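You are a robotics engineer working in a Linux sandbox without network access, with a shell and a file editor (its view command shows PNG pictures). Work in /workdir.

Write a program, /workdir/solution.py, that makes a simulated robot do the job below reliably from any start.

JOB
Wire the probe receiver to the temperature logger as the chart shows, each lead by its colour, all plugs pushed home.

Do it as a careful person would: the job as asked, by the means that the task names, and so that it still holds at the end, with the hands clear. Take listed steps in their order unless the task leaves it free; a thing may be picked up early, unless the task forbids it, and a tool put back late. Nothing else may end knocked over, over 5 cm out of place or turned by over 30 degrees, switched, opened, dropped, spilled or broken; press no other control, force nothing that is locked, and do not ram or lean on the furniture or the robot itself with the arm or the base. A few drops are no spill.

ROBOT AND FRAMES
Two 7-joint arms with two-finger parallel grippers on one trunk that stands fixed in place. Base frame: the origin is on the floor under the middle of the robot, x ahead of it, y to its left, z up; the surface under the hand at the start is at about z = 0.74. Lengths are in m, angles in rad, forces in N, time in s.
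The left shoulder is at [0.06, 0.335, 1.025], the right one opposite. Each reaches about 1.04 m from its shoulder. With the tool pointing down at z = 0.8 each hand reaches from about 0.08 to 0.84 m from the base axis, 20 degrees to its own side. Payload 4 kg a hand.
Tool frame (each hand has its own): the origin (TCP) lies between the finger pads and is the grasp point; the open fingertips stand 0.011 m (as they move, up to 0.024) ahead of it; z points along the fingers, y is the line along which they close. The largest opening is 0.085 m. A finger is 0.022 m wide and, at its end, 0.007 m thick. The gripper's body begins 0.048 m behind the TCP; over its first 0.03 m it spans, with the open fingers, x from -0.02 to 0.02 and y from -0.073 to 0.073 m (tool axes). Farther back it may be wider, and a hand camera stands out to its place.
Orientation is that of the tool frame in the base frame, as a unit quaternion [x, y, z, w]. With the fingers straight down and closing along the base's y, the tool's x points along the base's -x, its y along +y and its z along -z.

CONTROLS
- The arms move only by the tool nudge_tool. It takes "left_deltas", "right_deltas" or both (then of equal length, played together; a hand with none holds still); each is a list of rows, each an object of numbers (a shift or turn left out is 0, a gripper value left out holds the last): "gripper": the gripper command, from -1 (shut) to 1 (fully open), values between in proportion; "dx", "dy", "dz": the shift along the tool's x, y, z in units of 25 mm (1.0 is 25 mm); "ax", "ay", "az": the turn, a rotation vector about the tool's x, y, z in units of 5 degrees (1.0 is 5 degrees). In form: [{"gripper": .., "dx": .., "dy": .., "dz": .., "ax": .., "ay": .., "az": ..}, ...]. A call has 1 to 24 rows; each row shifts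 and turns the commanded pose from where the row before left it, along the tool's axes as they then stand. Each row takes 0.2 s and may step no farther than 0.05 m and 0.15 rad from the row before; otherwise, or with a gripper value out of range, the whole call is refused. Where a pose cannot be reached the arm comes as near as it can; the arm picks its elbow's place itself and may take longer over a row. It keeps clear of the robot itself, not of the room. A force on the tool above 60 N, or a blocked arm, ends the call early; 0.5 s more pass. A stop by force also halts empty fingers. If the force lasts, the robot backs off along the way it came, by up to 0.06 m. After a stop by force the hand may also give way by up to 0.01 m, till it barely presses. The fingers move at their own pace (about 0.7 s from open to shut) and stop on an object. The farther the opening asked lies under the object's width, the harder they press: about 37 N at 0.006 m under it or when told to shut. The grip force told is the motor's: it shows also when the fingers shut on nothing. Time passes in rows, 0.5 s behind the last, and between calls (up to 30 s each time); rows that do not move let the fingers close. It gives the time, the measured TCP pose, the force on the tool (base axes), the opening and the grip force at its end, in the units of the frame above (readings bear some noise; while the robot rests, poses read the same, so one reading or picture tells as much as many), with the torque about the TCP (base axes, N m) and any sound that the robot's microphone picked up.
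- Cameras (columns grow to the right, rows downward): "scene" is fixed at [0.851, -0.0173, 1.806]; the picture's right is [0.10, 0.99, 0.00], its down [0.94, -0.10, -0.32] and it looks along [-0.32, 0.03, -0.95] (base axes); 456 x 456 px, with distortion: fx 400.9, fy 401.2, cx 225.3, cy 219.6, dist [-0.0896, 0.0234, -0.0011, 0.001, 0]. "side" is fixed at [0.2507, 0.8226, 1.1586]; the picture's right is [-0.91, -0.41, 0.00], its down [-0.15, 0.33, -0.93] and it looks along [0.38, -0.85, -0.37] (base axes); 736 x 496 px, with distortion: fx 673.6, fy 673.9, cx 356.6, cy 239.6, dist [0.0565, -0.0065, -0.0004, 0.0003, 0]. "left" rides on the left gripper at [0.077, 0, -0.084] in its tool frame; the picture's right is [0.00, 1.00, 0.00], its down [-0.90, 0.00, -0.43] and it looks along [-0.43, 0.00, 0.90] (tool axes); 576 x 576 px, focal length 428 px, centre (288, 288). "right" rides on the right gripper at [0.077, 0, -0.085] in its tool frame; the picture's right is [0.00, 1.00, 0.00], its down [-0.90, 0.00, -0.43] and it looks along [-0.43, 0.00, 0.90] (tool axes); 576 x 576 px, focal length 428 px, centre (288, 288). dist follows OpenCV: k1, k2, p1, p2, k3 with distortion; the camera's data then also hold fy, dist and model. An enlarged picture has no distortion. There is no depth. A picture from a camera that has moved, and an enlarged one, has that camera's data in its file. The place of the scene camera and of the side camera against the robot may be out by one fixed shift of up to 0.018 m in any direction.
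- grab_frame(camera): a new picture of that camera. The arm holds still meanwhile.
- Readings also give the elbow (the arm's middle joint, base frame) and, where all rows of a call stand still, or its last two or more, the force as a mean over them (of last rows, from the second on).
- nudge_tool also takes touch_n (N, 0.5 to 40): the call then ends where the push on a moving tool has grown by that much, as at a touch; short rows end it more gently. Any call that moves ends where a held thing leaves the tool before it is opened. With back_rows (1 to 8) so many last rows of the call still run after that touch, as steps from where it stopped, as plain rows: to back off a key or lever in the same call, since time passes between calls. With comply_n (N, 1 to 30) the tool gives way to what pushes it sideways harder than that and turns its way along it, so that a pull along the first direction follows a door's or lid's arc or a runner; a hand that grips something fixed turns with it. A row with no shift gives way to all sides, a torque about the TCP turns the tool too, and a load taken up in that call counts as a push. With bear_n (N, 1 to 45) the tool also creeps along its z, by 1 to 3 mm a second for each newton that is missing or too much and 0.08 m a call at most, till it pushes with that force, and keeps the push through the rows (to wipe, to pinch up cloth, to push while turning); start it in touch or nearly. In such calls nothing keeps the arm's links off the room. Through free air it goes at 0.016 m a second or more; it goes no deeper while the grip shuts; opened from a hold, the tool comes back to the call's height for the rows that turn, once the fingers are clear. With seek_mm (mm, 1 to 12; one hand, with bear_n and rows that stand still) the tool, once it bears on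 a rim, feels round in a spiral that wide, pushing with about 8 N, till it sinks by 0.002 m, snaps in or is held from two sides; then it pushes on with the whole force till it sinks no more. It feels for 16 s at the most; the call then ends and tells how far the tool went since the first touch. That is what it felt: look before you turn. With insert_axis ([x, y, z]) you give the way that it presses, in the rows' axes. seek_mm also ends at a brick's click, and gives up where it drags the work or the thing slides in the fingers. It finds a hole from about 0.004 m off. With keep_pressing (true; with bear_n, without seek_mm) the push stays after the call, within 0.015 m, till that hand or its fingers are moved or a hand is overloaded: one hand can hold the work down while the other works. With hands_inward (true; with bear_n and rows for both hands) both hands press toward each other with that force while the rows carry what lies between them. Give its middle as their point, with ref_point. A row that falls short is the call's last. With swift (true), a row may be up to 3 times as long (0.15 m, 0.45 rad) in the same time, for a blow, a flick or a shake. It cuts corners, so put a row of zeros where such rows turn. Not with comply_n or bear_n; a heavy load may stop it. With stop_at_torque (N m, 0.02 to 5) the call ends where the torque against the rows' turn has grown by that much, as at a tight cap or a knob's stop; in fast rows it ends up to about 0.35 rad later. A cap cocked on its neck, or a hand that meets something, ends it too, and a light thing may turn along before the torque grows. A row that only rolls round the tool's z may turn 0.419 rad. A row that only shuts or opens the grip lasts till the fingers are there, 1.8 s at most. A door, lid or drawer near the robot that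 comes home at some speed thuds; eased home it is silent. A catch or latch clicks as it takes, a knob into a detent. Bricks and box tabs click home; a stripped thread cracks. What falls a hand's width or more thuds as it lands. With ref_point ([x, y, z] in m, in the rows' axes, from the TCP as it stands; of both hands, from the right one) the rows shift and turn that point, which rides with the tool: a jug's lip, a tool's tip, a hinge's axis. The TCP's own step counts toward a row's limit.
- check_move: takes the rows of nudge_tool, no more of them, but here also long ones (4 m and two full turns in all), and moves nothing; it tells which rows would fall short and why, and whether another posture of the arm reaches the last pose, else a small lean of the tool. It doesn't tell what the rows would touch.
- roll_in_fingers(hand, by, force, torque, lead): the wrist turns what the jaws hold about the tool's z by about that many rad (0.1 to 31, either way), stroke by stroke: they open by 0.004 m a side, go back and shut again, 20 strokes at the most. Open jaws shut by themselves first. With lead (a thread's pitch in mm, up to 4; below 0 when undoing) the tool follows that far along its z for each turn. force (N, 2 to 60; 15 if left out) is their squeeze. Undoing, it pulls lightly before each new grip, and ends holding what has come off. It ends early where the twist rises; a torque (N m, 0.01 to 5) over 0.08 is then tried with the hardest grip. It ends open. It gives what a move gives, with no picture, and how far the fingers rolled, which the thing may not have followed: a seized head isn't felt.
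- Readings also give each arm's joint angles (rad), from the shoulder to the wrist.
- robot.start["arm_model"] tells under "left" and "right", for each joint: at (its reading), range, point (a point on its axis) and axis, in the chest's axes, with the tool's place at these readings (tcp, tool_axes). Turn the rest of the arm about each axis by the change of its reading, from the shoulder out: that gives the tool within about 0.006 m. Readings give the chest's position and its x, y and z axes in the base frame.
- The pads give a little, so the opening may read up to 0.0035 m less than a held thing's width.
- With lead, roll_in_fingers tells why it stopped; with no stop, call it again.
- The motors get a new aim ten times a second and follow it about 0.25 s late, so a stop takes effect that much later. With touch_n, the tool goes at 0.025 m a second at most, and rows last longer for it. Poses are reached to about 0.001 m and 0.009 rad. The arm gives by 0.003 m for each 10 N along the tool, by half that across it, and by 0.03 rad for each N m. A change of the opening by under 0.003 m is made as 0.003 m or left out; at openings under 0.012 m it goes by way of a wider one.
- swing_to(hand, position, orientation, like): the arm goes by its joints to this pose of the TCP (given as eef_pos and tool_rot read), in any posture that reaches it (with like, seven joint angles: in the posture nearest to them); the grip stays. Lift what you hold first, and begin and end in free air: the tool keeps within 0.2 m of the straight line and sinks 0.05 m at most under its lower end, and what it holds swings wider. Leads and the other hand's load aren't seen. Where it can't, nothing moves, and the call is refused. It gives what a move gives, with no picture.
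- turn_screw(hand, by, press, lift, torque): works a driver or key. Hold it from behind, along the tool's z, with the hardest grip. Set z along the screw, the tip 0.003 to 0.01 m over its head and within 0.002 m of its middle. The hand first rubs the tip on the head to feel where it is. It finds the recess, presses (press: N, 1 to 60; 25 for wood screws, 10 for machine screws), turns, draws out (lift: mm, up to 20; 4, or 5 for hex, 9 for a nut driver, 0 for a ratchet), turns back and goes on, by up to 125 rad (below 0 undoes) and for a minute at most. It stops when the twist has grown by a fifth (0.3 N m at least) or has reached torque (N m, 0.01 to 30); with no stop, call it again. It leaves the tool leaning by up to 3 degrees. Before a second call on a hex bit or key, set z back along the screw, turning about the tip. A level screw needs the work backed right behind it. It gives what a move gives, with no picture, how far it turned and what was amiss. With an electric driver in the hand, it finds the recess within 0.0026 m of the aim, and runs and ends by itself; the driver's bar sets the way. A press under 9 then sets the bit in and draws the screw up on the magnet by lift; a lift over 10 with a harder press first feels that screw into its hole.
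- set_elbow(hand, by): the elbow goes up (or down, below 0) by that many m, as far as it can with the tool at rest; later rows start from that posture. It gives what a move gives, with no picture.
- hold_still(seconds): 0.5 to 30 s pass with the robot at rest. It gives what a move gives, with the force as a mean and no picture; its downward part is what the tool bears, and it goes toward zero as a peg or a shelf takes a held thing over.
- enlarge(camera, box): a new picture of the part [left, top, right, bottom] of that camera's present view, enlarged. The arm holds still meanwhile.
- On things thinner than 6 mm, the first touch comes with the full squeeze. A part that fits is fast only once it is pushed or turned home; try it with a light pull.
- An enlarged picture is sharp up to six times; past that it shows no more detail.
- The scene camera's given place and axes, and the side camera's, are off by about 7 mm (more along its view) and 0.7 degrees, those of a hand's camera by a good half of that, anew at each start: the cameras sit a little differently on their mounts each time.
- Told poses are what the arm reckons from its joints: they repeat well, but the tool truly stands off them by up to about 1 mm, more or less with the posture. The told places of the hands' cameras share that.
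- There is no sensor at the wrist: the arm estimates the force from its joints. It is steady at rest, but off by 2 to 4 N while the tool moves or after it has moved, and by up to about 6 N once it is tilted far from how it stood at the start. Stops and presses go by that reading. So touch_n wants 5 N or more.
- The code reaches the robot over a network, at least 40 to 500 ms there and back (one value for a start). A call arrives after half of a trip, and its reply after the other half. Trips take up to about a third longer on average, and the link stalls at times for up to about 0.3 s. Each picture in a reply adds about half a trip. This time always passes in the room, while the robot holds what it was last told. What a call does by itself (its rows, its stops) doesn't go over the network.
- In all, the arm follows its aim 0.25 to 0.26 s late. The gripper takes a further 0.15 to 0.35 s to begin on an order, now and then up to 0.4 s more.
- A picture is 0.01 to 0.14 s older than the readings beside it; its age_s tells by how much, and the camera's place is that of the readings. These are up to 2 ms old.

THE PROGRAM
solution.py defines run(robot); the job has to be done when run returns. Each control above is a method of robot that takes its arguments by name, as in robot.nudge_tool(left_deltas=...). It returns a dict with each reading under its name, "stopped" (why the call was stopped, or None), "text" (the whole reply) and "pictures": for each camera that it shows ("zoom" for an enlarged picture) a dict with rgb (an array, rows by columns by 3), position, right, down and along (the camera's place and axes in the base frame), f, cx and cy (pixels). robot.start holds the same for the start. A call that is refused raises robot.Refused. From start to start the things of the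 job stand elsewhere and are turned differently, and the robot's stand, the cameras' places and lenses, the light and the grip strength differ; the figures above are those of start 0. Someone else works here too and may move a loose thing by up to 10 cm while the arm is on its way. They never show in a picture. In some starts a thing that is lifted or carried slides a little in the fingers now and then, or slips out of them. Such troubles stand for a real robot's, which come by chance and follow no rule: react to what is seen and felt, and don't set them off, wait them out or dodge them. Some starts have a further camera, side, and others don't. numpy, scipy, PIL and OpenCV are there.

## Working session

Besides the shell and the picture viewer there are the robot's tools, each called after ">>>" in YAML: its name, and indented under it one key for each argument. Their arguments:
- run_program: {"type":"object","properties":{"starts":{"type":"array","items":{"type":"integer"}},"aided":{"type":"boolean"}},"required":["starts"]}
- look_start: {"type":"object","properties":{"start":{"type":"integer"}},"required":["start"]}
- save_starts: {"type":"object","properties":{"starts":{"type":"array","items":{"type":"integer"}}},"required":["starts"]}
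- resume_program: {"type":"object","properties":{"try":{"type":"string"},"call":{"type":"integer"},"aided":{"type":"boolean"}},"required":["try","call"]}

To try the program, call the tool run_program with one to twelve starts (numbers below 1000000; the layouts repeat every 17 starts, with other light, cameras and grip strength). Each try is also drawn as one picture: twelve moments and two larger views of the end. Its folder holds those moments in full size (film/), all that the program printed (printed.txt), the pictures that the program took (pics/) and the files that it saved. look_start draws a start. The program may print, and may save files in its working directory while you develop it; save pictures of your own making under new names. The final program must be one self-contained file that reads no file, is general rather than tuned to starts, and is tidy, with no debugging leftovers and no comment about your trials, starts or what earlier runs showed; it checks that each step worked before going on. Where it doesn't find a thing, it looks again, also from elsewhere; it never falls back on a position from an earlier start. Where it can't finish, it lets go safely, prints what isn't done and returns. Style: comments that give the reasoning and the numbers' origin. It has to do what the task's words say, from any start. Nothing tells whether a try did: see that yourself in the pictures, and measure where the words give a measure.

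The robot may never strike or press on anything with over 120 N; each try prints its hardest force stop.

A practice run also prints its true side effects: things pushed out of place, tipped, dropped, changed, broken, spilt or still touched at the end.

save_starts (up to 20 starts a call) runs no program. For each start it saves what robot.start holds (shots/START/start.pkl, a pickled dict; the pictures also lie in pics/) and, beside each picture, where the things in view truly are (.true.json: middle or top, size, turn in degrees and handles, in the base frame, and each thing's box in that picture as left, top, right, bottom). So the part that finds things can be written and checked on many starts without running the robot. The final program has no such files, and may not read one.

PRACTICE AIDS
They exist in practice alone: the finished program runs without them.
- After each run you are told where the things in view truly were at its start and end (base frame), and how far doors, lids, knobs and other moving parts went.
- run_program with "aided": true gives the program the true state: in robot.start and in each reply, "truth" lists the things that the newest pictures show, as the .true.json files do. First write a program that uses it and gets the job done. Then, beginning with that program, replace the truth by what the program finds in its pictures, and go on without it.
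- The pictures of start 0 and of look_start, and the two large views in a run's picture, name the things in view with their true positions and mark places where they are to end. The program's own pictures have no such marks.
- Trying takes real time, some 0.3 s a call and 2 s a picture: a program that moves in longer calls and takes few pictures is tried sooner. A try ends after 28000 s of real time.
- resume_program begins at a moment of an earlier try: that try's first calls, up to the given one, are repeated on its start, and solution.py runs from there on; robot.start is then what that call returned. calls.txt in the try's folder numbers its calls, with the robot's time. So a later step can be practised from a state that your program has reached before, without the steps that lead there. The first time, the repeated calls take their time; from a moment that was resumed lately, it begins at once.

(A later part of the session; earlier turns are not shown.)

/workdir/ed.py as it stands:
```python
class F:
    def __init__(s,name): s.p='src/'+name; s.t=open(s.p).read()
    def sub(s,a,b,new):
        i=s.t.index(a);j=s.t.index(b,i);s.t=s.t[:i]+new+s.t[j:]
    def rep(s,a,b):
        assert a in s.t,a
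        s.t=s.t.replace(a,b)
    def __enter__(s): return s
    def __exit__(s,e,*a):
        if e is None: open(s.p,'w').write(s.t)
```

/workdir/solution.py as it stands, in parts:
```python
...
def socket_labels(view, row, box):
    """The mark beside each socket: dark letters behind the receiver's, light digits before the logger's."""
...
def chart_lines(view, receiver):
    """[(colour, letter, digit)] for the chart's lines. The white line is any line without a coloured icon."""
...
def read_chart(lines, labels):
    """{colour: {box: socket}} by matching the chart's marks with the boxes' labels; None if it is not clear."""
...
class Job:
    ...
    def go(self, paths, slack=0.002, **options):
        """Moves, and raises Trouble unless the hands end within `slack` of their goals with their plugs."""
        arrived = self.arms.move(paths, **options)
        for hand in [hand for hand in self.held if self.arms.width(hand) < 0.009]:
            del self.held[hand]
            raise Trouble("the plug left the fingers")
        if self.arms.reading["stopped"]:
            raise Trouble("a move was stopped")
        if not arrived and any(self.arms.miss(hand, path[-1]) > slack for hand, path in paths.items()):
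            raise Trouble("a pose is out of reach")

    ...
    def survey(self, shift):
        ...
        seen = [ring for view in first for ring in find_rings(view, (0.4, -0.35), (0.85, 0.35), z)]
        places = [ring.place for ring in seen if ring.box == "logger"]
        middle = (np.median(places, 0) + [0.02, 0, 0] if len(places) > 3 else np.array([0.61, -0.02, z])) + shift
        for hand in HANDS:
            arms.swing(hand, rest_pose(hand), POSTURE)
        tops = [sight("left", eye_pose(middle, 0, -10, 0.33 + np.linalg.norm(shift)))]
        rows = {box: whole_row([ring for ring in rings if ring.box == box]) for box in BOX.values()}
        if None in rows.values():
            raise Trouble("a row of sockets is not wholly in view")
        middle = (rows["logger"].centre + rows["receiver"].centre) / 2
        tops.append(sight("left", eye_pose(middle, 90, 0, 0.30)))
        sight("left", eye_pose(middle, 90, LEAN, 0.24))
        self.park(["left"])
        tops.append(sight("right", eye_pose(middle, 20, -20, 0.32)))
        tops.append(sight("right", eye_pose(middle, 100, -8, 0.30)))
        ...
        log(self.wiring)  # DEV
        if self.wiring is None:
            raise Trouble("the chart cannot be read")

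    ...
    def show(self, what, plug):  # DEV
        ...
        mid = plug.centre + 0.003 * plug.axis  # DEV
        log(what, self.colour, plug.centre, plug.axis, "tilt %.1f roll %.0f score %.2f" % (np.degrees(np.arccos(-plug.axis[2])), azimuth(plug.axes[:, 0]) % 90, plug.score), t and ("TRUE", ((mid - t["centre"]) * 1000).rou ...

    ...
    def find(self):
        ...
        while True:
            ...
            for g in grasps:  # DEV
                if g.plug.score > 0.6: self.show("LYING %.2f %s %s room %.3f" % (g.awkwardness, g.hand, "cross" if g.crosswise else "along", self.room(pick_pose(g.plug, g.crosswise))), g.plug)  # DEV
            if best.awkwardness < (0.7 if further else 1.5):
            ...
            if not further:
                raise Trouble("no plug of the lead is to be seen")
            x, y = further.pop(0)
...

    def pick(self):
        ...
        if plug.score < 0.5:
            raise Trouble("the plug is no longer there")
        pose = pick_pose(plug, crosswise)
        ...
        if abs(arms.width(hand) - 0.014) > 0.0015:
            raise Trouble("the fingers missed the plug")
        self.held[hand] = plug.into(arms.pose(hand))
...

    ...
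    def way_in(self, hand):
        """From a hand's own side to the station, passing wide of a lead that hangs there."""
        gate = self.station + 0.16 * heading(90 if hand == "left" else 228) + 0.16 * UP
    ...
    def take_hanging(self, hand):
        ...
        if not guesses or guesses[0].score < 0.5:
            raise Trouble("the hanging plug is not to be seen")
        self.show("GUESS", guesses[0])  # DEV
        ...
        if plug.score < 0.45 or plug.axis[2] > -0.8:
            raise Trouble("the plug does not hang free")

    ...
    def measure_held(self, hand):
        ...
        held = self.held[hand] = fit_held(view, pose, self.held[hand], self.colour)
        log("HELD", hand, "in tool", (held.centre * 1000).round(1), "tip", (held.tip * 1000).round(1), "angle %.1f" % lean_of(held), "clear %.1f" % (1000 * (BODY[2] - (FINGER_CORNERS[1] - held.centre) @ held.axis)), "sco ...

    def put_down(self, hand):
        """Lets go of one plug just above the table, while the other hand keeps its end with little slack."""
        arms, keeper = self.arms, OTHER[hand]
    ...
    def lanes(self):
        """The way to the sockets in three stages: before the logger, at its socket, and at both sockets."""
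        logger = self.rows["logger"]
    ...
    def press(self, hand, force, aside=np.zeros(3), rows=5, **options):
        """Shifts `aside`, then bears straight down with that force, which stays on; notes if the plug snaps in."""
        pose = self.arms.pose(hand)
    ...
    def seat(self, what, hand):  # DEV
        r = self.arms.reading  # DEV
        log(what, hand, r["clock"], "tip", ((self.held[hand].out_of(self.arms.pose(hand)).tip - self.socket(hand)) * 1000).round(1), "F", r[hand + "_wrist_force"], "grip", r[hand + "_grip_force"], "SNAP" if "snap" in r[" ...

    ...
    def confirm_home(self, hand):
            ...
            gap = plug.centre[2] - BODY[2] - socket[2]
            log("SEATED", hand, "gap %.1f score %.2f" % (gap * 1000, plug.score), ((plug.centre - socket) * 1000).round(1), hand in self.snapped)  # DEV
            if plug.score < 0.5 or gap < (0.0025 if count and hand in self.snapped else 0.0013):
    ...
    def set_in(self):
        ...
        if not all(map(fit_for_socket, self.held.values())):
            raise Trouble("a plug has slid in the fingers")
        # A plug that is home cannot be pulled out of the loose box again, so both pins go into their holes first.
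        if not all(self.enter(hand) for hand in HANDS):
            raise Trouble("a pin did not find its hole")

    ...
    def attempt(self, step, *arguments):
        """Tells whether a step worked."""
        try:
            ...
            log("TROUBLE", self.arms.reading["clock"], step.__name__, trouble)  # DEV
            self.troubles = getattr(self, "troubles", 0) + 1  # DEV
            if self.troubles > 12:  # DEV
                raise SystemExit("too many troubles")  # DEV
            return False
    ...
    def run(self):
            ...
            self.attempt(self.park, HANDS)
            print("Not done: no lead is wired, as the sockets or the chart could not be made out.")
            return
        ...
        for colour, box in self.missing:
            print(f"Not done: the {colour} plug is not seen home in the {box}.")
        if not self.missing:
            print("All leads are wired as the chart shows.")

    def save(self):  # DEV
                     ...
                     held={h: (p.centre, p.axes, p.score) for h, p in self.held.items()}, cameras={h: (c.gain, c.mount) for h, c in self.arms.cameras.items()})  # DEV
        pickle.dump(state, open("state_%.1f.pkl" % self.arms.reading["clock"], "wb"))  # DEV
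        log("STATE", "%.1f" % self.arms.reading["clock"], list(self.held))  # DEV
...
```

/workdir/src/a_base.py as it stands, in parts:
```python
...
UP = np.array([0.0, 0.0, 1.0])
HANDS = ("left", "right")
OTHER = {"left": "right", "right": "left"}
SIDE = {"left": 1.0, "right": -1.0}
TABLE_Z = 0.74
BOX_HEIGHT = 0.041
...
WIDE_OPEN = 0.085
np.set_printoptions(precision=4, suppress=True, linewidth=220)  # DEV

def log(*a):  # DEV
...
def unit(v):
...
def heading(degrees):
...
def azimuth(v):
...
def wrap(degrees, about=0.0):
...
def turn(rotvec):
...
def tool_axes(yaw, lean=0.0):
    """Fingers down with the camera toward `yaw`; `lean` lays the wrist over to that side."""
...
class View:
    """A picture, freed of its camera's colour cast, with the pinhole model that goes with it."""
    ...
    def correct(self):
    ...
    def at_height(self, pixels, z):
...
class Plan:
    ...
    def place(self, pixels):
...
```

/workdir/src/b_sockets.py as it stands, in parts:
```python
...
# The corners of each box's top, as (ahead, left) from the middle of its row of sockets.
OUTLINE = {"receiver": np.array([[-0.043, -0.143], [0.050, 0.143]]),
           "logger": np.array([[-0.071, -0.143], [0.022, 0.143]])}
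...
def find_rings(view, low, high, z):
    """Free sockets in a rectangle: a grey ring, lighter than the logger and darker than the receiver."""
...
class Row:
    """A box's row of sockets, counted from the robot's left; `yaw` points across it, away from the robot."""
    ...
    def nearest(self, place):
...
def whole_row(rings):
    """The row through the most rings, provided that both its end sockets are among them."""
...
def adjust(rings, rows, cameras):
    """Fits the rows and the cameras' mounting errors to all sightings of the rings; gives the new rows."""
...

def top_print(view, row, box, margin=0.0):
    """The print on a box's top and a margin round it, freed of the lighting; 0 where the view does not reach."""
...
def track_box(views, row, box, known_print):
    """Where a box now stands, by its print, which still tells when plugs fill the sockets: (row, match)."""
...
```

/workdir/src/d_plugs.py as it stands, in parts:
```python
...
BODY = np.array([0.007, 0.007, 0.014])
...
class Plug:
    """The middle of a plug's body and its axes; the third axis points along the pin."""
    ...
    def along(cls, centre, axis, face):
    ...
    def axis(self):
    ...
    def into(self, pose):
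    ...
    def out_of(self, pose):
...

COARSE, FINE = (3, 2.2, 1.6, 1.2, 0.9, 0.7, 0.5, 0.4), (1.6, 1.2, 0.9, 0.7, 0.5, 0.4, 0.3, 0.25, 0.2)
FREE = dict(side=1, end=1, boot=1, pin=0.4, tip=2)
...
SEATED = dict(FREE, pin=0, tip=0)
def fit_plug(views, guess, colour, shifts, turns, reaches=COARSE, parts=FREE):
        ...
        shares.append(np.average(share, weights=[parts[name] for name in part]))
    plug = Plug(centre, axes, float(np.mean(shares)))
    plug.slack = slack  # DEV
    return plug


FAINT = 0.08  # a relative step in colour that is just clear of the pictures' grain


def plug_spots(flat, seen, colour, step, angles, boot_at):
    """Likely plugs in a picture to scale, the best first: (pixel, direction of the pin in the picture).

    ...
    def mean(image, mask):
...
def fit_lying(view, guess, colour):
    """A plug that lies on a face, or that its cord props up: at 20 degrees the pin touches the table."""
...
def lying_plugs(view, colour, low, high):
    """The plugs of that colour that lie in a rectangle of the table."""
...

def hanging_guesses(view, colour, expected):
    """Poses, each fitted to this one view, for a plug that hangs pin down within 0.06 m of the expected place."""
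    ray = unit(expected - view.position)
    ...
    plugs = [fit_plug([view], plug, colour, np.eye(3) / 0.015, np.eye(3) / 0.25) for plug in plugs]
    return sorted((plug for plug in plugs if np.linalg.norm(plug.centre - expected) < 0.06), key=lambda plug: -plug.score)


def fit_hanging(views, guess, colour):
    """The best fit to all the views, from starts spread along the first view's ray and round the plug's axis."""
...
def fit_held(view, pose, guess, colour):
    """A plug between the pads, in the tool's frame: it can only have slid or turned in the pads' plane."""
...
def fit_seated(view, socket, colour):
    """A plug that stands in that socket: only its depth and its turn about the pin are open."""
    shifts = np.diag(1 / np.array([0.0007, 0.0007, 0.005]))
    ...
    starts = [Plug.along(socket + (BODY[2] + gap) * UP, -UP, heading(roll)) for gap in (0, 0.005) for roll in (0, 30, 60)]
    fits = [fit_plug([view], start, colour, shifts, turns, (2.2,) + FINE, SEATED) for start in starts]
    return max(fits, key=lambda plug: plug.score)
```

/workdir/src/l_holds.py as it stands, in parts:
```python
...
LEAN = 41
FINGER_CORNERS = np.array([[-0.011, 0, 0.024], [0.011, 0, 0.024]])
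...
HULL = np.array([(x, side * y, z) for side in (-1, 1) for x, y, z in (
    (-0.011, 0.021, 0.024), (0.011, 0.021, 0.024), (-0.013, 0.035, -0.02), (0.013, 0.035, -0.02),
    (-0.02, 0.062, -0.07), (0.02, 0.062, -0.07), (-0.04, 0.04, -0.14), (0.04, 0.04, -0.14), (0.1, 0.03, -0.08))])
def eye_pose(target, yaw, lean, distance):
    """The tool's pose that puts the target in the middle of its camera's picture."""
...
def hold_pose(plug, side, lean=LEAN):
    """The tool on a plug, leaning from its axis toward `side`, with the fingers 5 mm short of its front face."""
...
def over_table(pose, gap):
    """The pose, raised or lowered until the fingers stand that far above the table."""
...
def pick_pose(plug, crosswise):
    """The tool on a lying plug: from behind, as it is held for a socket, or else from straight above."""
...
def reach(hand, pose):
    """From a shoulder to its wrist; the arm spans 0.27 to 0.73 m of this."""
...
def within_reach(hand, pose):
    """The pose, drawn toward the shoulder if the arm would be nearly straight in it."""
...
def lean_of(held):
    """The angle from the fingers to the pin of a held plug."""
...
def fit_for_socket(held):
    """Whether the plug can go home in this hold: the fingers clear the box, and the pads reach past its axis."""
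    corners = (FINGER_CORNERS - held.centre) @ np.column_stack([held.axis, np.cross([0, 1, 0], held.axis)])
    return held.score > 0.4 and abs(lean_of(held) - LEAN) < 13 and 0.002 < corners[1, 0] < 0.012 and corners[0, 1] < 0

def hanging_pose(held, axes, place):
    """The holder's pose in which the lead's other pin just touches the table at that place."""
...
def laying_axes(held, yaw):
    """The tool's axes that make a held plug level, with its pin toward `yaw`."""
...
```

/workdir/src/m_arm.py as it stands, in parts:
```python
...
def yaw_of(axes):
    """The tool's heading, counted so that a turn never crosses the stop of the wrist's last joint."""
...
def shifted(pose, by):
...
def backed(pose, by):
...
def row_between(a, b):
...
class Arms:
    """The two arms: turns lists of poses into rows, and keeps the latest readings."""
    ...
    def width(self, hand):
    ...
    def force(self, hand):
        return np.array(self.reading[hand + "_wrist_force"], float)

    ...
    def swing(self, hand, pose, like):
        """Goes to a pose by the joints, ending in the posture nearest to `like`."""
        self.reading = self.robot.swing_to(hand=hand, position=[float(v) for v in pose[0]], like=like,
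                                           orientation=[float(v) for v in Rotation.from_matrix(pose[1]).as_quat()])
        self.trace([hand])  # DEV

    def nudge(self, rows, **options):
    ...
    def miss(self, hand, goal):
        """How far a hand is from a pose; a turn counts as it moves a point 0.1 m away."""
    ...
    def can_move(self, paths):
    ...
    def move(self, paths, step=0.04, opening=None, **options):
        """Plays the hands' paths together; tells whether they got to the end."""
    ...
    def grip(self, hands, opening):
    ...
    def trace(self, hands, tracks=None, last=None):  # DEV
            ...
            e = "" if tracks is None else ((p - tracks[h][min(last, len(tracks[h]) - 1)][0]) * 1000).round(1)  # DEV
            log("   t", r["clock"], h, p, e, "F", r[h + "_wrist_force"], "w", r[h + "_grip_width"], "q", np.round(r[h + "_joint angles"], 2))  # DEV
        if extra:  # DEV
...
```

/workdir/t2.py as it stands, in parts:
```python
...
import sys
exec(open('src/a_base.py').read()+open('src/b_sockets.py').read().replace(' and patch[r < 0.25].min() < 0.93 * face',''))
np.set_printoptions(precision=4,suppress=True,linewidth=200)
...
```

```bash
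cd /workdir && cp -r src src_old025 && cat > src/k_bench.py <<'E'


# ---------------------------------------------------------------- the bench

class Bench:
    """The rows of sockets, the print on the boxes, what the chart asks for, and the leads wired so far."""

    def __init__(self, rows, prints, wiring):
        self.rows, self.prints, self.wiring = rows, prints, wiring
        self.wired = []

    @property
    def middle(self):
        return sum(row.centre for row in self.rows.values()) / 2

    def socket(self, colour, box):
        return self.rows[box].sockets[self.wiring[colour][box]]

    def clearance(self, place):
        return min(row.clearance(place, box) for box, row in self.rows.items())

    def locate(self, views, box):
        """(row, match, moved); up to 5 mm of difference is the error of this search, not a move."""
        row, match = track_box(views, self.rows[box], box, self.prints[box])
        log("TRACK", box, "match %.2f moved %.1f" % (match, 1000 * np.linalg.norm(row.sockets - self.rows[box].sockets, axis=1).max()))  # DEV
        return row, match, np.linalg.norm(row.sockets - self.rows[box].sockets, axis=1).max() > 0.005

    def unmoved(self, views):
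        """Even a faint match tells that much, for a chance one would not fall on the very place."""
        return not any(self.locate(views, box)[2] for box in self.rows)

    def follow(self, view):
        """Takes over the boxes' new places from a view from above; a chance match stays near 0.2."""
        for box in self.rows:
            row, match, moved = self.locate([view], box)
            if moved and match > 0.33:
                self.rows[box] = row

    def free_station(self):
        """Table before the boxes where a lead may hang: near the robot's middle, so that both arms reach it."""
        def cramped(place):
            # A hand beside the hanging plug needs 0.05 m, and the lead swings by a further 0.04 m.
            room = self.clearance(place)
            return 20 * max(0.05 - room, 0) + 1.5 * max(0.09 - room, 0) + abs(place[1] - 0.02) - 0.1 * place[0]

        # Nearer than 0.41 m, the wrist of a leaning hand meets the robot's trunk.
        places = [np.array([x, y, TABLE_Z]) for x in np.arange(0.41, 0.5, 0.01) for y in np.arange(-0.26, 0.31, 0.02)]
        return min(places, key=cramped)

    def room(self, pose):
        """The least gap between the hand and the boxes, the plugs that may stand in them, and the chart."""
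        gaps = []
        for point in pose[0] + HULL @ pose[1].T:
            height = point[2] - TABLE_Z
            for box, row in self.rows.items():
                gaps.append(max(row.clearance(point, box), height - BOX_HEIGHT))
                gaps.append(max(row.nearest(point)[1] - 0.012, height - BOX_HEIGHT - 0.044))
            # The chart is 0.42 m wide, stands 0.125 m behind the receiver's sockets and leans back by 30 degrees.
            x, y, _ = point - self.rows["receiver"].centre
            gaps.append(max(abs(y) - 0.22, 0.87 * (0.125 - x) + 0.5 * height))
        return min(gaps)

    def berth(self, pose):
        """The level shift, never toward the chart, that takes a pose clear of the wired leads' loops."""
        sockets = [self.socket(colour, box) for colour in self.wired for box in self.rows]
        gaps = [(point - socket) * [1, 1, 0] for point in pose[0] + HULL @ pose[1].T for socket in sockets]
        x, y, _ = gap = min(gaps, key=np.linalg.norm, default=np.ones(3))
        # A cord of 0.26 m between sockets 0.095 m apart can flop 0.11 m aside.
        return unit([min(x, 0), y, 0]) * np.clip(0.11 - np.linalg.norm(gap), 0, 0.08)
E
cat > src/n_job.py <<'E'


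# ---------------------------------------------------------------- the job

# The left hand serves the receiver from its left end, as the chart stands behind it, and the right hand the logger
# from the front. Headings are in degrees: at the sockets from the box's own, at the station from the robot's.
BOX = {"left": "receiver", "right": "logger"}
SOCKET_HEADING = {"left": 90, "right": 180}
STATION_HEADING = {"left": 78, "right": 184}
# The headings between which a hand can hold a hanging lead without meeting the other arm, and its lean there.
HOLDING = {"left": (-100, 10, -10), "right": (110, 210, 0)}
# With its rolling joints at zero an arm can turn the hand equally far either way.
POSTURE = [0, 0.44, 0, 1.24, 0, 1.07, 0]
EMPTY = 0.009  # fingers closer than this hold no plug, which is 0.014 m wide
LOOPS_Z = TABLE_Z + 0.2  # the wired leads arch up to about 0.18 m over the table
Grasp = namedtuple("Grasp", "doubt hand plug crosswise")


class Trouble(Exception):
    """A step did not work out."""


def rest_pose(hand):
    """Clear of everything, with the camera on the hand's own half of the table."""
    return eye_pose(np.array([0.68, 0.31 * SIDE[hand], TABLE_Z]), 0, -22, 0.45)


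class Job:
    def __init__(self, robot):
        self.robot, self.arms = robot, Arms(robot)
        self.bench = None
        self.station = None  # the place on the table over which leads are handed over
        self.colour = None  # of the lead in hand
        self.tried = []  # where picks of this lead began
        self.held = {}  # {hand: its plug, in the tool's frame}
        self.snapped = set()  # the hands whose plugs were heard to snap in
        self.offsets = {hand: [np.zeros(3)] for hand in HANDS}  # where pins went in, from where the sockets were seen
        self.done = []  # DEV

    def go(self, paths, slack=0.002, **options):
        """Moves, and raises Trouble unless the hands end within `slack` of their goals with their plugs."""
        arrived = self.arms.move(paths, **options)
        if any(self.arms.width(hand) < EMPTY for hand in self.held):
            raise Trouble("a plug left the fingers")
        if self.arms.reading["stopped"]:
            raise Trouble("a move was stopped")
        if not arrived and any(self.arms.miss(hand, path[-1]) > slack for hand, path in paths.items()):
            raise Trouble("a pose is out of reach")

    def park(self, hands):
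        self.go({hand: [rest_pose(hand)] for hand in hands}, slack=np.inf, opening=WIDE_OPEN)
        # Rows let the elbow drift, which would in the end run a joint into its stop.
        for hand in hands:
            if abs(np.subtract(self.arms.reading[hand + "_joint angles"], POSTURE)).max() > 0.3:
                self.arms.swing(hand, rest_pose(hand), POSTURE)

    # ---- looking over the bench

    def survey(self, shift):
        """Measures both rows of sockets and the cameras' mounts, and reads the chart; `shift` varies the views."""
        arms, z, rings = self.arms, TABLE_Z + BOX_HEIGHT, []

        def sight(hand, pose):
            self.go({hand: [within_reach(hand, pose)]}, slack=0.1)
            view = arms.look(hand)
            rings.extend(find_rings(view, middle[:2] - (0.18, 0.3), middle[:2] + (0.18, 0.3), z))
            return view

        # The first pictures say roughly where to look; failing that, it is the middle of the arms' reach.
        first = [View(self.robot.start["pictures"][hand], arms.cameras[hand]) for hand in HANDS]
        seen = [ring for view in first for ring in find_rings(view, (0.4, -0.35), (0.85, 0.35), z)]
        places = [ring.place for ring in seen if ring.box == "logger"]
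        middle = (np.median(places, 0) + [0.02, 0, 0] if len(places) > 3 else np.array([0.6, 0, z])) + shift
        for hand in HANDS:
            arms.swing(hand, rest_pose(hand), POSTURE)
        tops = [sight("left", eye_pose(middle, 0, -10, 0.33 + np.linalg.norm(shift)))]
        rows = {box: whole_row([ring for ring in rings if ring.box == box]) for box in BOX.values()}
        if None in rows.values():
            raise Trouble("a row of sockets is not wholly in view")
        # Views at different headings and leans tell a mounting error from the boxes' place.
        middle = (rows["logger"].centre + rows["receiver"].centre) / 2
        tops.append(sight("left", eye_pose(middle, 90, 0, 0.30)))
        sight("left", eye_pose(middle, 90, LEAN, 0.24))
        self.park(["left"])
        tops.append(sight("right", eye_pose(middle, 20, -20, 0.32)))
        tops.append(sight("right", eye_pose(middle, 100, -8, 0.30)))
        sight("right", eye_pose(middle, 180, 0, 0.30))
        # Two views of the chart, so that the fingers hide no line in both.
        charts = [sight("right", (middle + [-0.09, y, 0.18] + shift / 2, tool_axes(180, LEAN + 3))) for y in (0, -0.07)]
        sight("right", eye_pose(middle, 180, LEAN, 0.24))
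        self.turn_back(middle)
        rows = adjust(rings, rows, list(arms.cameras.values()))
        log("ROWS", [(r.centre.tolist(), float(r.yaw)) for r in rows.values()], "MOUNT", [c.mount.tolist() for c in arms.cameras.values()])  # DEV
        if not sightings_agree(rings, rows):
            raise Trouble("a box was moved between the views")
        for view in tops + charts:
            view.correct()
        lines = [line for view in charts for line in chart_lines(view, rows["receiver"])]
        wiring = read_chart(lines, {box: [socket_labels(view, rows[box], box) for view in tops] for box in rows})
        log(wiring)  # DEV
        if wiring is None:
            raise Trouble("the chart cannot be read")
        prints = {box: np.median([top_print(view, rows[box], box) for view in tops], 0) for box in rows}
        self.bench = Bench(rows, prints, wiring)

    def turn_back(self, middle):
        """Takes the right hand halfway between its rest and its views from the front, where it has room to turn."""
        self.go({"right": [within_reach("right", eye_pose(middle - [0.05, 0.15, 0], 100, 0, 0.36))]}, slack=0.1)

    def look_at_boxes(self):
        """Finds the boxes anew with the left hand's camera; with a lead in the hands, the right one keeps near."""
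        look = within_reach("left", eye_pose(self.bench.middle, 90, 5, 0.4))
        paths = {"left": [look]}
        if self.held:
            paths["right"] = [(look[0] + [-0.17, -0.12, -0.02], tool_axes(175, LEAN))]
        self.go(paths, slack=0.05, step=0.025)
        self.bench.follow(self.arms.look("left"))

    def overview(self):
        """Parks the hands and gives their pictures, after making sure where the boxes stand."""
        self.park(HANDS)
        views = [self.arms.look(hand) for hand in HANDS]
        if not self.bench.unmoved(views):
            self.look_at_boxes()
            self.park(["left"])
        return views

    def show(self, what, plug):  # DEV
        t = [x for x in self.arms.last_truth or [] if x["name"] == self.colour + " plug"]  # DEV
        t = min(t, key=lambda x: np.linalg.norm(x["centre"] - plug.centre), default=None)  # DEV
        mid = plug.centre + 0.003 * plug.axis  # DEV
        log(what, self.colour, plug.centre, plug.axis, "tilt %.1f roll %.0f score %.2f" % (np.degrees(np.arccos(-plug.axis[2])), azimuth(plug.axes[:, 0]) % 90, plug.score), t and ("TRUE", ((mid - t["centre"]) * 1000).round(1), t["yaw"], t.get("tilt")))  # DEV

    def fault(self, name, hand=None):  # DEV
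        if not FAULTS or (self.colour, "once") in self.__dict__.setdefault("faulted", []):  # DEV
            return False  # DEV
        seed = int(self.robot.start["left_eef_pos"][0] * 1e4)  # DEV
        what = FAULTS[(seed + len(self.done)) % len(FAULTS)].split()  # DEV
        if what[0] != name:  # DEV
            return False  # DEV
        self.faulted.append((self.colour, "once"))  # DEV
        hand = what[1] if what[1:] else hand  # DEV
        log("FAULT", self.arms.reading["clock"], what, hand)  # DEV
        if hand:  # DEV
            self.arms.grip([hand], 0.03)  # DEV
            self.robot.hold_still(seconds=0.5)  # DEV
            self.arms.grip([hand], 0)  # DEV
            raise Trouble("injected slip")  # DEV
        return True  # DEV

    # ---- picking a lead up

    def grasps(self, plug):
        """The possible ways to pick a plug up, each with a measure of what speaks against it."""
        if self.bench.clearance(plug.centre) < 0.005:
            return
        failures = sum(np.linalg.norm(plug.centre - place) < 0.015 for place in self.tried)
        for crosswise in (False, True):
            pose = pick_pose(plug, crosswise)
            hand = min(HANDS, key=lambda hand: np.linalg.norm(reach(hand, pose)))
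            arm, room = reach(hand, pose), self.bench.room(pose)
            # The wrist cannot bend far enough to come from behind a plug that points at its shoulder.
            if room > 0 and 0.3 < np.linalg.norm(arm) < 0.72 and (crosswise or unit(arm) @ plug.axis > -0.2):
                # A crosswise hold costs a second hand-over; 0.01 m of room or a score of 0.75 counts as much.
                doubt = 0.3 * crosswise + 30 * max(0.02 - room, 0) + 2 * max(0.9 - plug.score, 0)
                doubt += 0.25 * failures + 2.5 * np.linalg.norm(self.bench.berth(pose))
                yield Grasp(doubt, hand, plug, crosswise)

    def find(self):
        """The best grasp on the lead; while there is only a doubtful one, the table's edges are searched too."""
        left, right = self.overview()
        self.station = self.bench.free_station()
        plugs = lying_plugs(left, self.colour, (0.3, 0), (1.05, 0.65))
        plugs += lying_plugs(right, self.colour, (0.3, -0.65), (1.05, 0))
        further = [(0.42, 0.1), (0.42, -0.1), (0.85, 0.4), (0.85, -0.4), (0.45, 0.5), (0.45, -0.5)]
        while True:
            grasps = sorted((grasp for plug in plugs for grasp in self.grasps(plug)), key=lambda grasp: grasp.doubt)
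            for g in grasps[:4]:  # DEV
                if g.plug.score > 0.5: self.show("LYING %.2f %s %s room %.3f" % (g.doubt, g.hand, "cross" if g.crosswise else "along", self.bench.room(pick_pose(g.plug, g.crosswise))), g.plug)  # DEV
            if grasps and grasps[0].doubt < (0.7 if further else 1.7):
                return grasps[0]
            if not further:
                raise Trouble("no plug of the lead is to be seen")
            x, y = further.pop(0)
            hand = "left" if y > 0 else "right"
            self.go({hand: [eye_pose(np.array([x, y, TABLE_Z]), 0, -25 if x > 0.6 else -10, 0.4)]}, slack=0.1)
            plugs += lying_plugs(self.arms.look(hand), self.colour, (x - 0.25, y - 0.27), (x + 0.25, y + 0.27))
            self.park([hand])

    def pick(self):
        arms = self.arms
        _, hand, plug, crosswise = self.find()
        self.tried.append(plug.centre)
        if self.fault("moved"):  # DEV
            plug = Plug(plug.centre + [-0.03, 0.05 * SIDE[hand], 0], plug.axes)  # DEV
        # Near wired leads the hand comes down wide of them and slides in low, so that no finger enters a loop.
        wide = self.bench.berth(pick_pose(plug, crosswise))
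        log("   berth", wide)  # DEV
        above = shifted(backed(pick_pose(plug, crosswise), 0.05), 0.04 * UP + wide)
        self.go({hand: [shifted(above, 0.12 * UP), above]}, slack=0.02, opening=0.04)
        plug = fit_lying(arms.look(hand, plug.centre), plug, self.colour)
        self.show("CLOSE", plug)  # DEV
        if plug.score < SEEN:
            raise Trouble("the plug is no longer there")
        pose = pick_pose(plug, crosswise)
        # 5 mm of play a side covers the plug's place and still keeps neighbouring cords out of the jaws.
        self.go({hand: [shifted(pose, 0.025 * UP + wide), shifted(pose, 0.02 * UP)]}, step=0.015, opening=0.024)
        self.go({hand: [pose]}, step=0.004, touch_n=10)
        arms.grip([hand], 0)
        if abs(arms.width(hand) - 2 * BODY[0]) > 0.0015:
            raise Trouble("the fingers missed the plug")
        self.held[hand] = plug.into(arms.pose(hand))
        self.go({hand: [shifted(pose, 0.03 * UP), shifted(pose, 0.05 * UP + wide)]}, step=0.012)
        if not crosswise:
            self.measure_held(hand)

    def measure_held(self, hand):
        pose = self.arms.pose(hand)
        view = self.arms.look(hand, self.held[hand].out_of(pose).centre, 0.036)
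        self.held[hand] = fit_held(view, pose, self.held[hand], self.colour)
        held = self.held[hand]  # DEV
        log("HELD", hand, "in tool", (held.centre * 1000).round(1), "tip", (held.tip * 1000).round(1), "angle %.1f" % lean_of(held), "clear %.1f" % (1000 * (BODY[2] - (FINGER_CORNERS[1] - held.centre) @ held.axis)), "score %.2f" % held.score, "width", self.arms.width(hand), fit_for_socket(held))  # DEV

    # ---- handing the other plug over

    def hang_over(self, hand, place, axes):
        """Hangs the lead with its free pin 0.03 m over that place; gives the pose in which the pin would touch."""
        held, (position, now) = self.held[hand], self.arms.pose(hand)
        touching = hanging_pose(held, axes, place)
        high = touching[0][2] + 0.09  # the free pin then clears the plugs that stand in the boxes
        if position[2] > LOOPS_Z:
            over = shifted(touching, max(position[2] - touching[0][2], 0.03) * UP)
            self.go({hand: [within_reach(hand, over)]}, slack=0.05, step=0.02)
        elif np.linalg.norm((position - place)[:2]) < 0.12:
            self.go({hand: [(touching[0] - 0.06 * UP, tool_axes(yaw_of(now)))]}, slack=0.02, step=0.02)
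        else:
            # It is lifted over its own middle, so that it drags nothing along, and carried round the boxes.
            # Far out, the hand has to tilt for the arm to reach that height.
            x, y, _ = position - 0.17 * held.out_of((position, now)).axis
            x, y = np.clip(x, 0.52, 0.8), SIDE[hand] * max(SIDE[hand] * y, 0.2)
            tilt = turn([0, -2.7 * max(x - 0.58, 0), 0])
            top = within_reach(hand, (np.array([x, y, high]), tilt @ tool_axes(yaw_of(now))))
            self.go({hand: [shifted(top, -0.15 * UP), top]}, slack=0.02, step=0.025)
            self.robot.grab_frame(camera="scene")  # DEV
            self.fault("lift", hand)  # DEV
            corner = np.array([place[0] + 0.04, SIDE[hand] * max(0.22, SIDE[hand] * place[1]), high])
            self.go({hand: [(corner, axes), shifted(touching, 0.09 * UP)]}, slack=0.02, step=0.02)
        self.go({hand: [shifted(touching, 0.03 * UP)]}, slack=0.01, step=0.02)
        self.fault("station", hand)  # DEV
        return touching

    def holding_axes(self, hand):
        """The holder's axes at a hand-over. A twisted cord curls round the fingers once it is plugged in."""
        if abs(lean_of(self.held[hand])) > 70:
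            # A crosswise hold is given up before that, so only room for the other hand counts.
            return tool_axes(40 * SIDE[hand] * np.sign(self.held[hand].axis[0]))
        # Bending a straight cord into an arch mirrors the heading of its one end in the arch's plane.
        plane = azimuth(self.socket("left") - self.socket("right"))
        yaw = STATION_HEADING[OTHER[hand]] + 2 * plane - sum(self.socket_heading(each) for each in HANDS)
        low, high, lean = HOLDING[hand]
        return tool_axes(np.clip(wrap(yaw - 10, (low + high) / 2), low, high), lean)

    def way_in(self, hand):
        """From a hand's own side to the station, passing wide of a lead that hangs there."""
        gate = self.station + 0.16 * heading(90 if hand == "left" else 228) + 0.16 * UP
        return [(self.station + [0.03, 0.22 * SIDE[hand], 0.2], tool_axes(STATION_HEADING[hand] - 30, 10)),
                (gate, tool_axes(STATION_HEADING[hand], 15))]

    def sight_hanging(self, hand, touching):
        """Stills the lead that the other hand holds, and measures its free plug from two sides."""
        arms, expected = self.arms, self.station + 0.055 * UP
        look = eye_pose(expected, STATION_HEADING[hand] + 17, 30, 0.24)
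        self.go({hand: self.way_in(hand) + [look]}, slack=0.05, opening=WIDE_OPEN)
        # The table stops the swinging, and a lift of under 0.01 m a second does not set it off again.
        lift = [shifted(touching, rise * UP) for rise in (-0.03, -0.02, 0.01, 0.028)]
        self.go({OTHER[hand]: lift}, step=(0.02, 0.005, 0.0015, 0.003))
        guess = find_hanging(arms.look(hand, expected, 0.085), self.colour, expected)
        if guess is None or guess.score < SEEN:
            raise Trouble("the hanging plug is not to be seen")
        self.show("GUESS", guess)  # DEV
        first = arms.look(hand, guess.centre)
        self.go({hand: [eye_pose(guess.centre, STATION_HEADING[hand] - 17, 32, 0.23)]}, slack=0.05)
        plug = fit_hanging([first, arms.look(hand, guess.centre)], guess, self.colour)
        self.show("HANG", plug)  # DEV
        if plug.score < SEEN or plug.axis[2] > -0.8:
            raise Trouble("the plug does not hang free")
        return plug

    def take_hanging(self, hand):
        """Takes the free plug in the hold that it needs for a socket."""
        arms, holder = self.arms, OTHER[hand]
        plug = self.sight_hanging(hand, self.hang_over(holder, self.station, self.holding_axes(holder)))

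        def askew(yaw):
            # The pads turn the square plug flat, which twists the cord, and so does a change of heading.
            return abs(wrap(4 * (azimuth(plug.axes[:, 0]) - yaw))) / 4 + 0.4 * abs(yaw - STATION_HEADING[hand])

        for yaw in sorted(STATION_HEADING[hand] + np.arange(-24, 25, 6), key=askew):
            # The hand leans further from a pin that points at it, or it would stand upright beside the cord.
            toward = np.degrees(np.arcsin(plug.axis @ heading(yaw)))
            pose = hold_pose(plug, heading(yaw), LEAN + np.clip(toward - 8, 0, 10))
            path = [shifted(pose, 0.05 * heading(yaw) + 0.02 * UP), shifted(pose, 0.03 * heading(yaw)), pose]
            if arms.can_move({hand: path}):
                break
        log("   yaw", yaw, "askew", askew(yaw), "toward", toward)  # DEV
        self.go({hand: path[:2]}, opening=0.04)
        self.go({hand: [pose]}, step=0.01)
        arms.grip([hand], 0)
        # Caught by its corners the plug reads up to 0.02 m, until it turns flat.
        if not 0.011 < arms.width(hand) < 0.02:
            raise Trouble("the fingers missed the plug")
        held = plug.into(arms.pose(hand))
        self.held[hand] = Plug.along(held.centre * [1, 0, 1], held.axis * [1, 0, 1], np.array([0, 1.0, 0]))
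        self.measure_held(hand)
        self.fault("holder", holder)  # DEV

    def put_down(self, hand):
        """Lets go of one plug just above the table, while the other hand keeps its end with little slack."""
        arms, keeper = self.arms, OTHER[hand]
        pose, out = arms.pose(hand), np.array([0, SIDE[hand], 0])
        # A plug that hangs at the cord's full length is low already.
        if pose[0][2] > arms.pose(keeper)[0][2] - 0.15:
            low = over_table((self.station + 0.13 * out, pose[1]), 0.02)
            above = np.r_[low[0][:2], min(pose[0][2], low[0][2] + 0.19)], low[1]
            aside = self.station - 0.06 * out + 0.1 * UP, tool_axes(STATION_HEADING[keeper], LEAN)
            first = arms.pose(keeper)[0] + 0.025 * UP, aside[1]
            paths = {hand: [shifted(pose, 0.03 * out), above, low], keeper: [first, aside, aside]}
            self.go(paths, slack=0.02, step=0.025)
        del self.held[hand]
        self.withdraw(hand)

    def lay_down(self, hand):
        """Lays the lead out across the station, the free plug first, and lets go of it."""
        out = np.array([0, SIDE[hand], 0])
        axes = laying_axes(self.held[hand], azimuth(-out))
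        self.hang_over(hand, self.station + 0.2 * out, axes)
        end = over_table((self.station - 0.1 * out, axes), 0.005)
        path = [shifted(end, 0.14 * out + 0.2 * UP), shifted(end, 0.04 * out + 0.04 * UP), end]
        self.go({hand: path}, step=(0.02, 0.02, 0.01))
        del self.held[hand]
        self.arms.grip([hand], 0.03)
        self.go({hand: [shifted(end, 0.05 * UP), shifted(end, 0.22 * UP + 0.15 * out)]}, slack=0.05, step=0.025)
        self.robot.grab_frame(camera="scene")  # DEV

    # ---- plugging in

    def socket(self, hand):
        return self.bench.socket(self.colour, BOX[hand])

    def socket_heading(self, hand):
        """Square to the box, or turned toward the shoulder if the arm is too short to hover 0.185 m over it so."""
        for yaw in self.bench.rows[BOX[hand]].yaw + SOCKET_HEADING[hand] + np.arange(0, 36, 5):
            hovering = self.socket(hand) + 0.185 * UP + 0.012 * heading(yaw), tool_axes(yaw, LEAN)
            if np.linalg.norm(reach(hand, hovering)) < 0.72:
                break
        return yaw

    def socket_pose(self, hand, height):
        """The pin upright, that high over its socket. Earlier pins tell by how much this hand's aim is off."""
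        axes = tool_axes(self.socket_heading(hand), lean_of(self.held[hand]))
        return self.socket(hand) + np.median(self.offsets[hand], 0) + height * UP - axes @ self.held[hand].tip, axes

    def pin(self, hand):
        """Where the pin's tip is, from the middle of its socket."""
        return self.held[hand].out_of(self.arms.pose(hand)).tip - self.socket(hand)

    def carry_to_front(self):
        """Both plugs side by side over the station, above the height of the loops."""
        self.go({"right": [(self.station + [0.01, -0.05, 0.215], tool_axes(175, LEAN))],
                 "left": [(self.station + [0.085, 0.09, 0.215], tool_axes(STATION_HEADING["left"], LEAN))]},
                slack=0.02, step=0.02)

    def lanes(self):
        """The way to the sockets in three stages: before the logger, at its socket, and at both sockets."""
        logger = self.bench.rows["logger"]
        # At 0.03 m the pins clear the bodies of other plugs, and the fingers pass under the loops.
        ends = {hand: self.socket_pose(hand, 0.03) for hand in HANDS}
        front = 0.1 * heading(self.socket_heading("right"))
        gate = shifted(ends["right"], front)
        # The left plug keeps above the loops and within 0.2 m of the right one, which leaves the cord its bends.
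        span, over = self.socket("left") - self.socket("right"), 0.11 * UP
        escort = shifted(ends["left"], front - span + 0.11 * logger.ahead + 0.06 * logger.left + over)
        sides = [length * heading(self.socket_heading("left")) for length in np.linspace(0.07, 0, 8)]
        side = next((side for side in sides if np.linalg.norm(span + side + over) < 0.2), sides[-1])
        return ({"left": [escort], "right": [shifted(gate, 0.1 * UP)]},
                {"left": [escort, shifted(ends["left"], side + over)], "right": [gate, ends["right"]]},
                {"left": [shifted(ends["left"], side), ends["left"]], "right": [ends["right"]] * 2})

    def sight_socket(self, hand):
        """Corrects a row by the ring that the hand is bound for; tells whether the ring is there."""
        rows, box, socket = self.bench.rows, BOX[hand], self.socket(hand)
        rings = find_rings(self.arms.look(hand, socket, 0.05), socket[:2] - 0.03, socket[:2] + 0.03, socket[2])
        log("RING", hand, [(r.box, ((r.place - socket) * 1000).round(1)) for r in rings])  # DEV
        for ring in rings:
            if ring.box == box and np.linalg.norm(ring.place - socket) < 0.007:
                rows[box] = Row(*rows[box].centre + ring.place - socket, rows[box].yaw)
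                return True
        return False

    def skim_in(self, wary):
        """Brings the plugs over their sockets; if `wary`, it gives up where a socket is not seen in its place.

        They come in low and level and push loops aside: fingers that come from above get inside a loop, and
        drag the box along as they leave.
        """
        for stage, hand in enumerate(("right", "left")):
            self.go(self.lanes()[stage], slack=0.004, step=0.018)
            self.fault("lane%d" % stage)  # DEV
            if not self.sight_socket(hand) and wary:
                return False
        self.go(self.lanes()[2], step=0.018)
        self.robot.grab_frame(camera="scene")  # DEV
        self.fault("lane2")  # DEV
        for hand in HANDS:
            self.sight_socket(hand)
        return True

    def rise(self):
        """Takes both pins straight up to 0.14 m over the boxes, slowly at first as they may be in their holes."""
        paths = {hand: [shifted(self.arms.pose(hand), up * UP) for up in (0.02, 0.14 - self.pin(hand)[2])]
                 for hand in HANDS}
        self.go(paths, slack=0.02, step=(0.006, 0.025))

    def press(self, hand, force, aside=(0, 0, 0), rows=5, **options):
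        """Shifts `aside`, then bears straight down with that force, which stays on; notes if the plug snaps in."""
        pose = self.arms.pose(hand)
        self.arms.nudge({hand: [row_between(pose, shifted(pose, aside))] + [{}] * (rows - 1)}, bear_n=force,
                        insert_axis=[float(v) for v in pose[1].T @ -UP], **options)
        if "snap" in self.arms.reading["text"]:
            self.snapped.add(hand)

    def enter(self, hand):
        """Sets the pin into its hole as far as a light push takes it; after a miss it feels for the hole."""
        for options in ({}, {"seek_mm": 5}, {"seek_mm": 5}):
            self.go({hand: [self.socket_pose(hand, 0.008), self.socket_pose(hand, 0.002)]}, step=(0.008, 0.003))
            # 9 N is clear of the force reading's error and too little to turn the plug in the fingers.
            self.press(hand, 9, rows=8, **options)
            self.seat("ENTER", hand)  # DEV
            # On the ring the pin seems to sink by 2 mm at most, as the pads give.
            if self.pin(hand)[2] < -0.003:
                self.offsets[hand].append(np.clip(self.pin(hand), -0.003, 0.003) * [1, 1, 0])
                return
            self.press(hand, 1)
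            self.go({hand: [shifted(self.arms.pose(hand), 0.015 * UP)]}, step=0.005)
            self.measure_held(hand)
            if not fit_for_socket(self.held[hand]):
                break
        raise Trouble("a pin did not find its hole")

    def set_in(self):
        """Sets both pins into their holes before either is pushed home: that cannot be undone on a loose box."""
        self.snapped.clear()
        self.carry_to_front()
        self.fault("front")  # DEV
        if self.fault("rows"):  # DEV
            box = ("logger", "receiver")[len(self.done) % 2]  # DEV
            self.bench.rows[box] = Row(*self.bench.rows[box].centre + [-0.02, 0.055, 0], self.bench.rows[box].yaw + 8)  # DEV
        if not self.skim_in(wary=True):
            self.rise()
            self.look_at_boxes()
            self.skim_in(wary=False)
        for hand in HANDS:
            self.measure_held(hand)
        if not all(map(fit_for_socket, self.held.values())):
            raise Trouble("a plug has slid in the fingers")
        for hand in HANDS:
            self.enter(hand)

    def push_home(self, hand):
        """Raises the push in steps up to the 45 N that a plug may take, until it is home or slides in the fingers."""
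        arms, given = self.arms, np.zeros(3)
        for force in (13, 18, 23, 28, 33, 39, 45):
            # The snap comes 3 mm short of the bottom, so one more step follows it.
            last = hand in self.snapped
            # A leaning hand is thrust sideways by its own push; giving way keeps the box from sliding.
            aside = 0.0005 * arms.force(hand) * [1, 1, 0]
            given += aside
            self.press(hand, force, aside)
            self.seat("PUSH %d" % force, hand)  # DEV
            # The pin is 0.014 m long; what seems to go beyond that is sliding.
            if last or self.pin(hand)[2] < -0.017:
                break
        # The arm has given by 0.15 mm a newton at least. A light push stays, so that the plug is never pulled.
        arms.move({hand: [shifted(arms.pose(hand), 0.00015 * (force - 4) * UP - given)]})
        self.press(hand, 4)
        self.seat("RELAX", hand)  # DEV

    def seat(self, what, hand):  # DEV
        r = self.arms.reading  # DEV
        log(what, hand, r["clock"], "tip", (self.pin(hand) * 1000).round(1), "F", r[hand + "_wrist_force"], "grip", r[hand + "_grip_force"], "SNAP" if "snap" in r["text"] else "", r["stopped"] or "")  # DEV

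    def release(self, hands):
        """Lets go of standing plugs; opened by 0.026 m, the fingers still pass between the neighbouring ones."""
        self.held = {}
        self.arms.grip(hands, 0.026)
        self.go({hand: [backed(self.arms.pose(hand), 0.04)] for hand in hands}, slack=0.02, step=0.012)

    def confirm_home(self, hand):
        """Looks at a released plug; while it stands proud, it is gripped afresh and pushed again."""
        arms, socket = self.arms, self.socket(hand)
        # The gap is seen to about 1 mm; a plug that has been pushed twice gets the benefit of the doubt.
        for allowed in (0.0013, 0.002, HOME_GAP, HOME_GAP):
            plug, gap = fit_seated(arms.look(hand, socket + BODY[2] * UP), socket, self.colour)
            log("SEATED", hand, "gap %.1f score %.2f" % (gap * 1000, plug.score), ((plug.centre - socket) * 1000).round(1), hand in self.snapped)  # DEV
            if plug.score < SEEN or gap < allowed:
                return
            self.go({hand: [hold_pose(plug, heading(yaw_of(arms.pose(hand)[1])))]}, step=0.008)
            arms.grip([hand], 0)
            self.held[hand] = plug.into(arms.pose(hand))
            self.snapped.discard(hand)
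            self.push_home(hand)
            self.release([hand])

    def seat_plugs(self):
        self.bench.wired.append(self.colour)
        for hand in HANDS:
            self.push_home(hand)
        self.release(HANDS)
        for hand in HANDS:
            self.attempt(self.confirm_home, hand)
        # The hands leave as they came. The new loop leans on the left one, which therefore first steps aside.
        paths, aside = {}, {"left": 0.03 * self.bench.rows["receiver"].ahead, "right": 0}
        for hand in HANDS:
            clear = shifted(backed(self.arms.pose(hand), 0.015), aside[hand] + 0.01 * UP)
            out = heading(yaw_of(clear[1]))
            paths[hand] = [clear, shifted(clear, 0.06 * out + 0.02 * UP), shifted(clear, 0.07 * out + 0.1 * UP)]
        self.go(paths, slack=0.03, step=(0.012, 0.015, 0.02))
        # Each hand is back on its own side before it turns, or the wrists would meet.
        self.go({"left": [(np.array([0.6, 0.25, 1.02]), tool_axes(70, 10))],
                 "right": [(np.array([0.48, -0.22, 1.02]), tool_axes(120, 10))]}, slack=0.05)
        self.robot.grab_frame(camera="scene")  # DEV

    # ---- when something goes wrong

    def attempt(self, step, *arguments):
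        """Tells whether a step worked."""
        try:
            step(*arguments)
            return True
        except (Trouble, self.robot.Refused) as trouble:  # DEV
            log("TROUBLE", self.arms.reading["clock"], step.__name__, trouble)  # DEV
            self.troubles = getattr(self, "troubles", 0) + 1  # DEV
            if self.troubles > 30:  # DEV
                raise SystemExit("too many troubles")  # DEV
            return False  # DEV
        except (Trouble, self.robot.Refused):
            return False

    def withdraw(self, hand):
        """Opens an empty hand and takes it to its own side: round a hanging lead if there is one, else upward."""
        arms = self.arms
        arms.grip([hand], 0.035)
        pose, (side, gate) = backed(arms.pose(hand), 0.04), self.way_in(hand)
        under_other = arms.pose(OTHER[hand])[0][2] > pose[0][2] + 0.1
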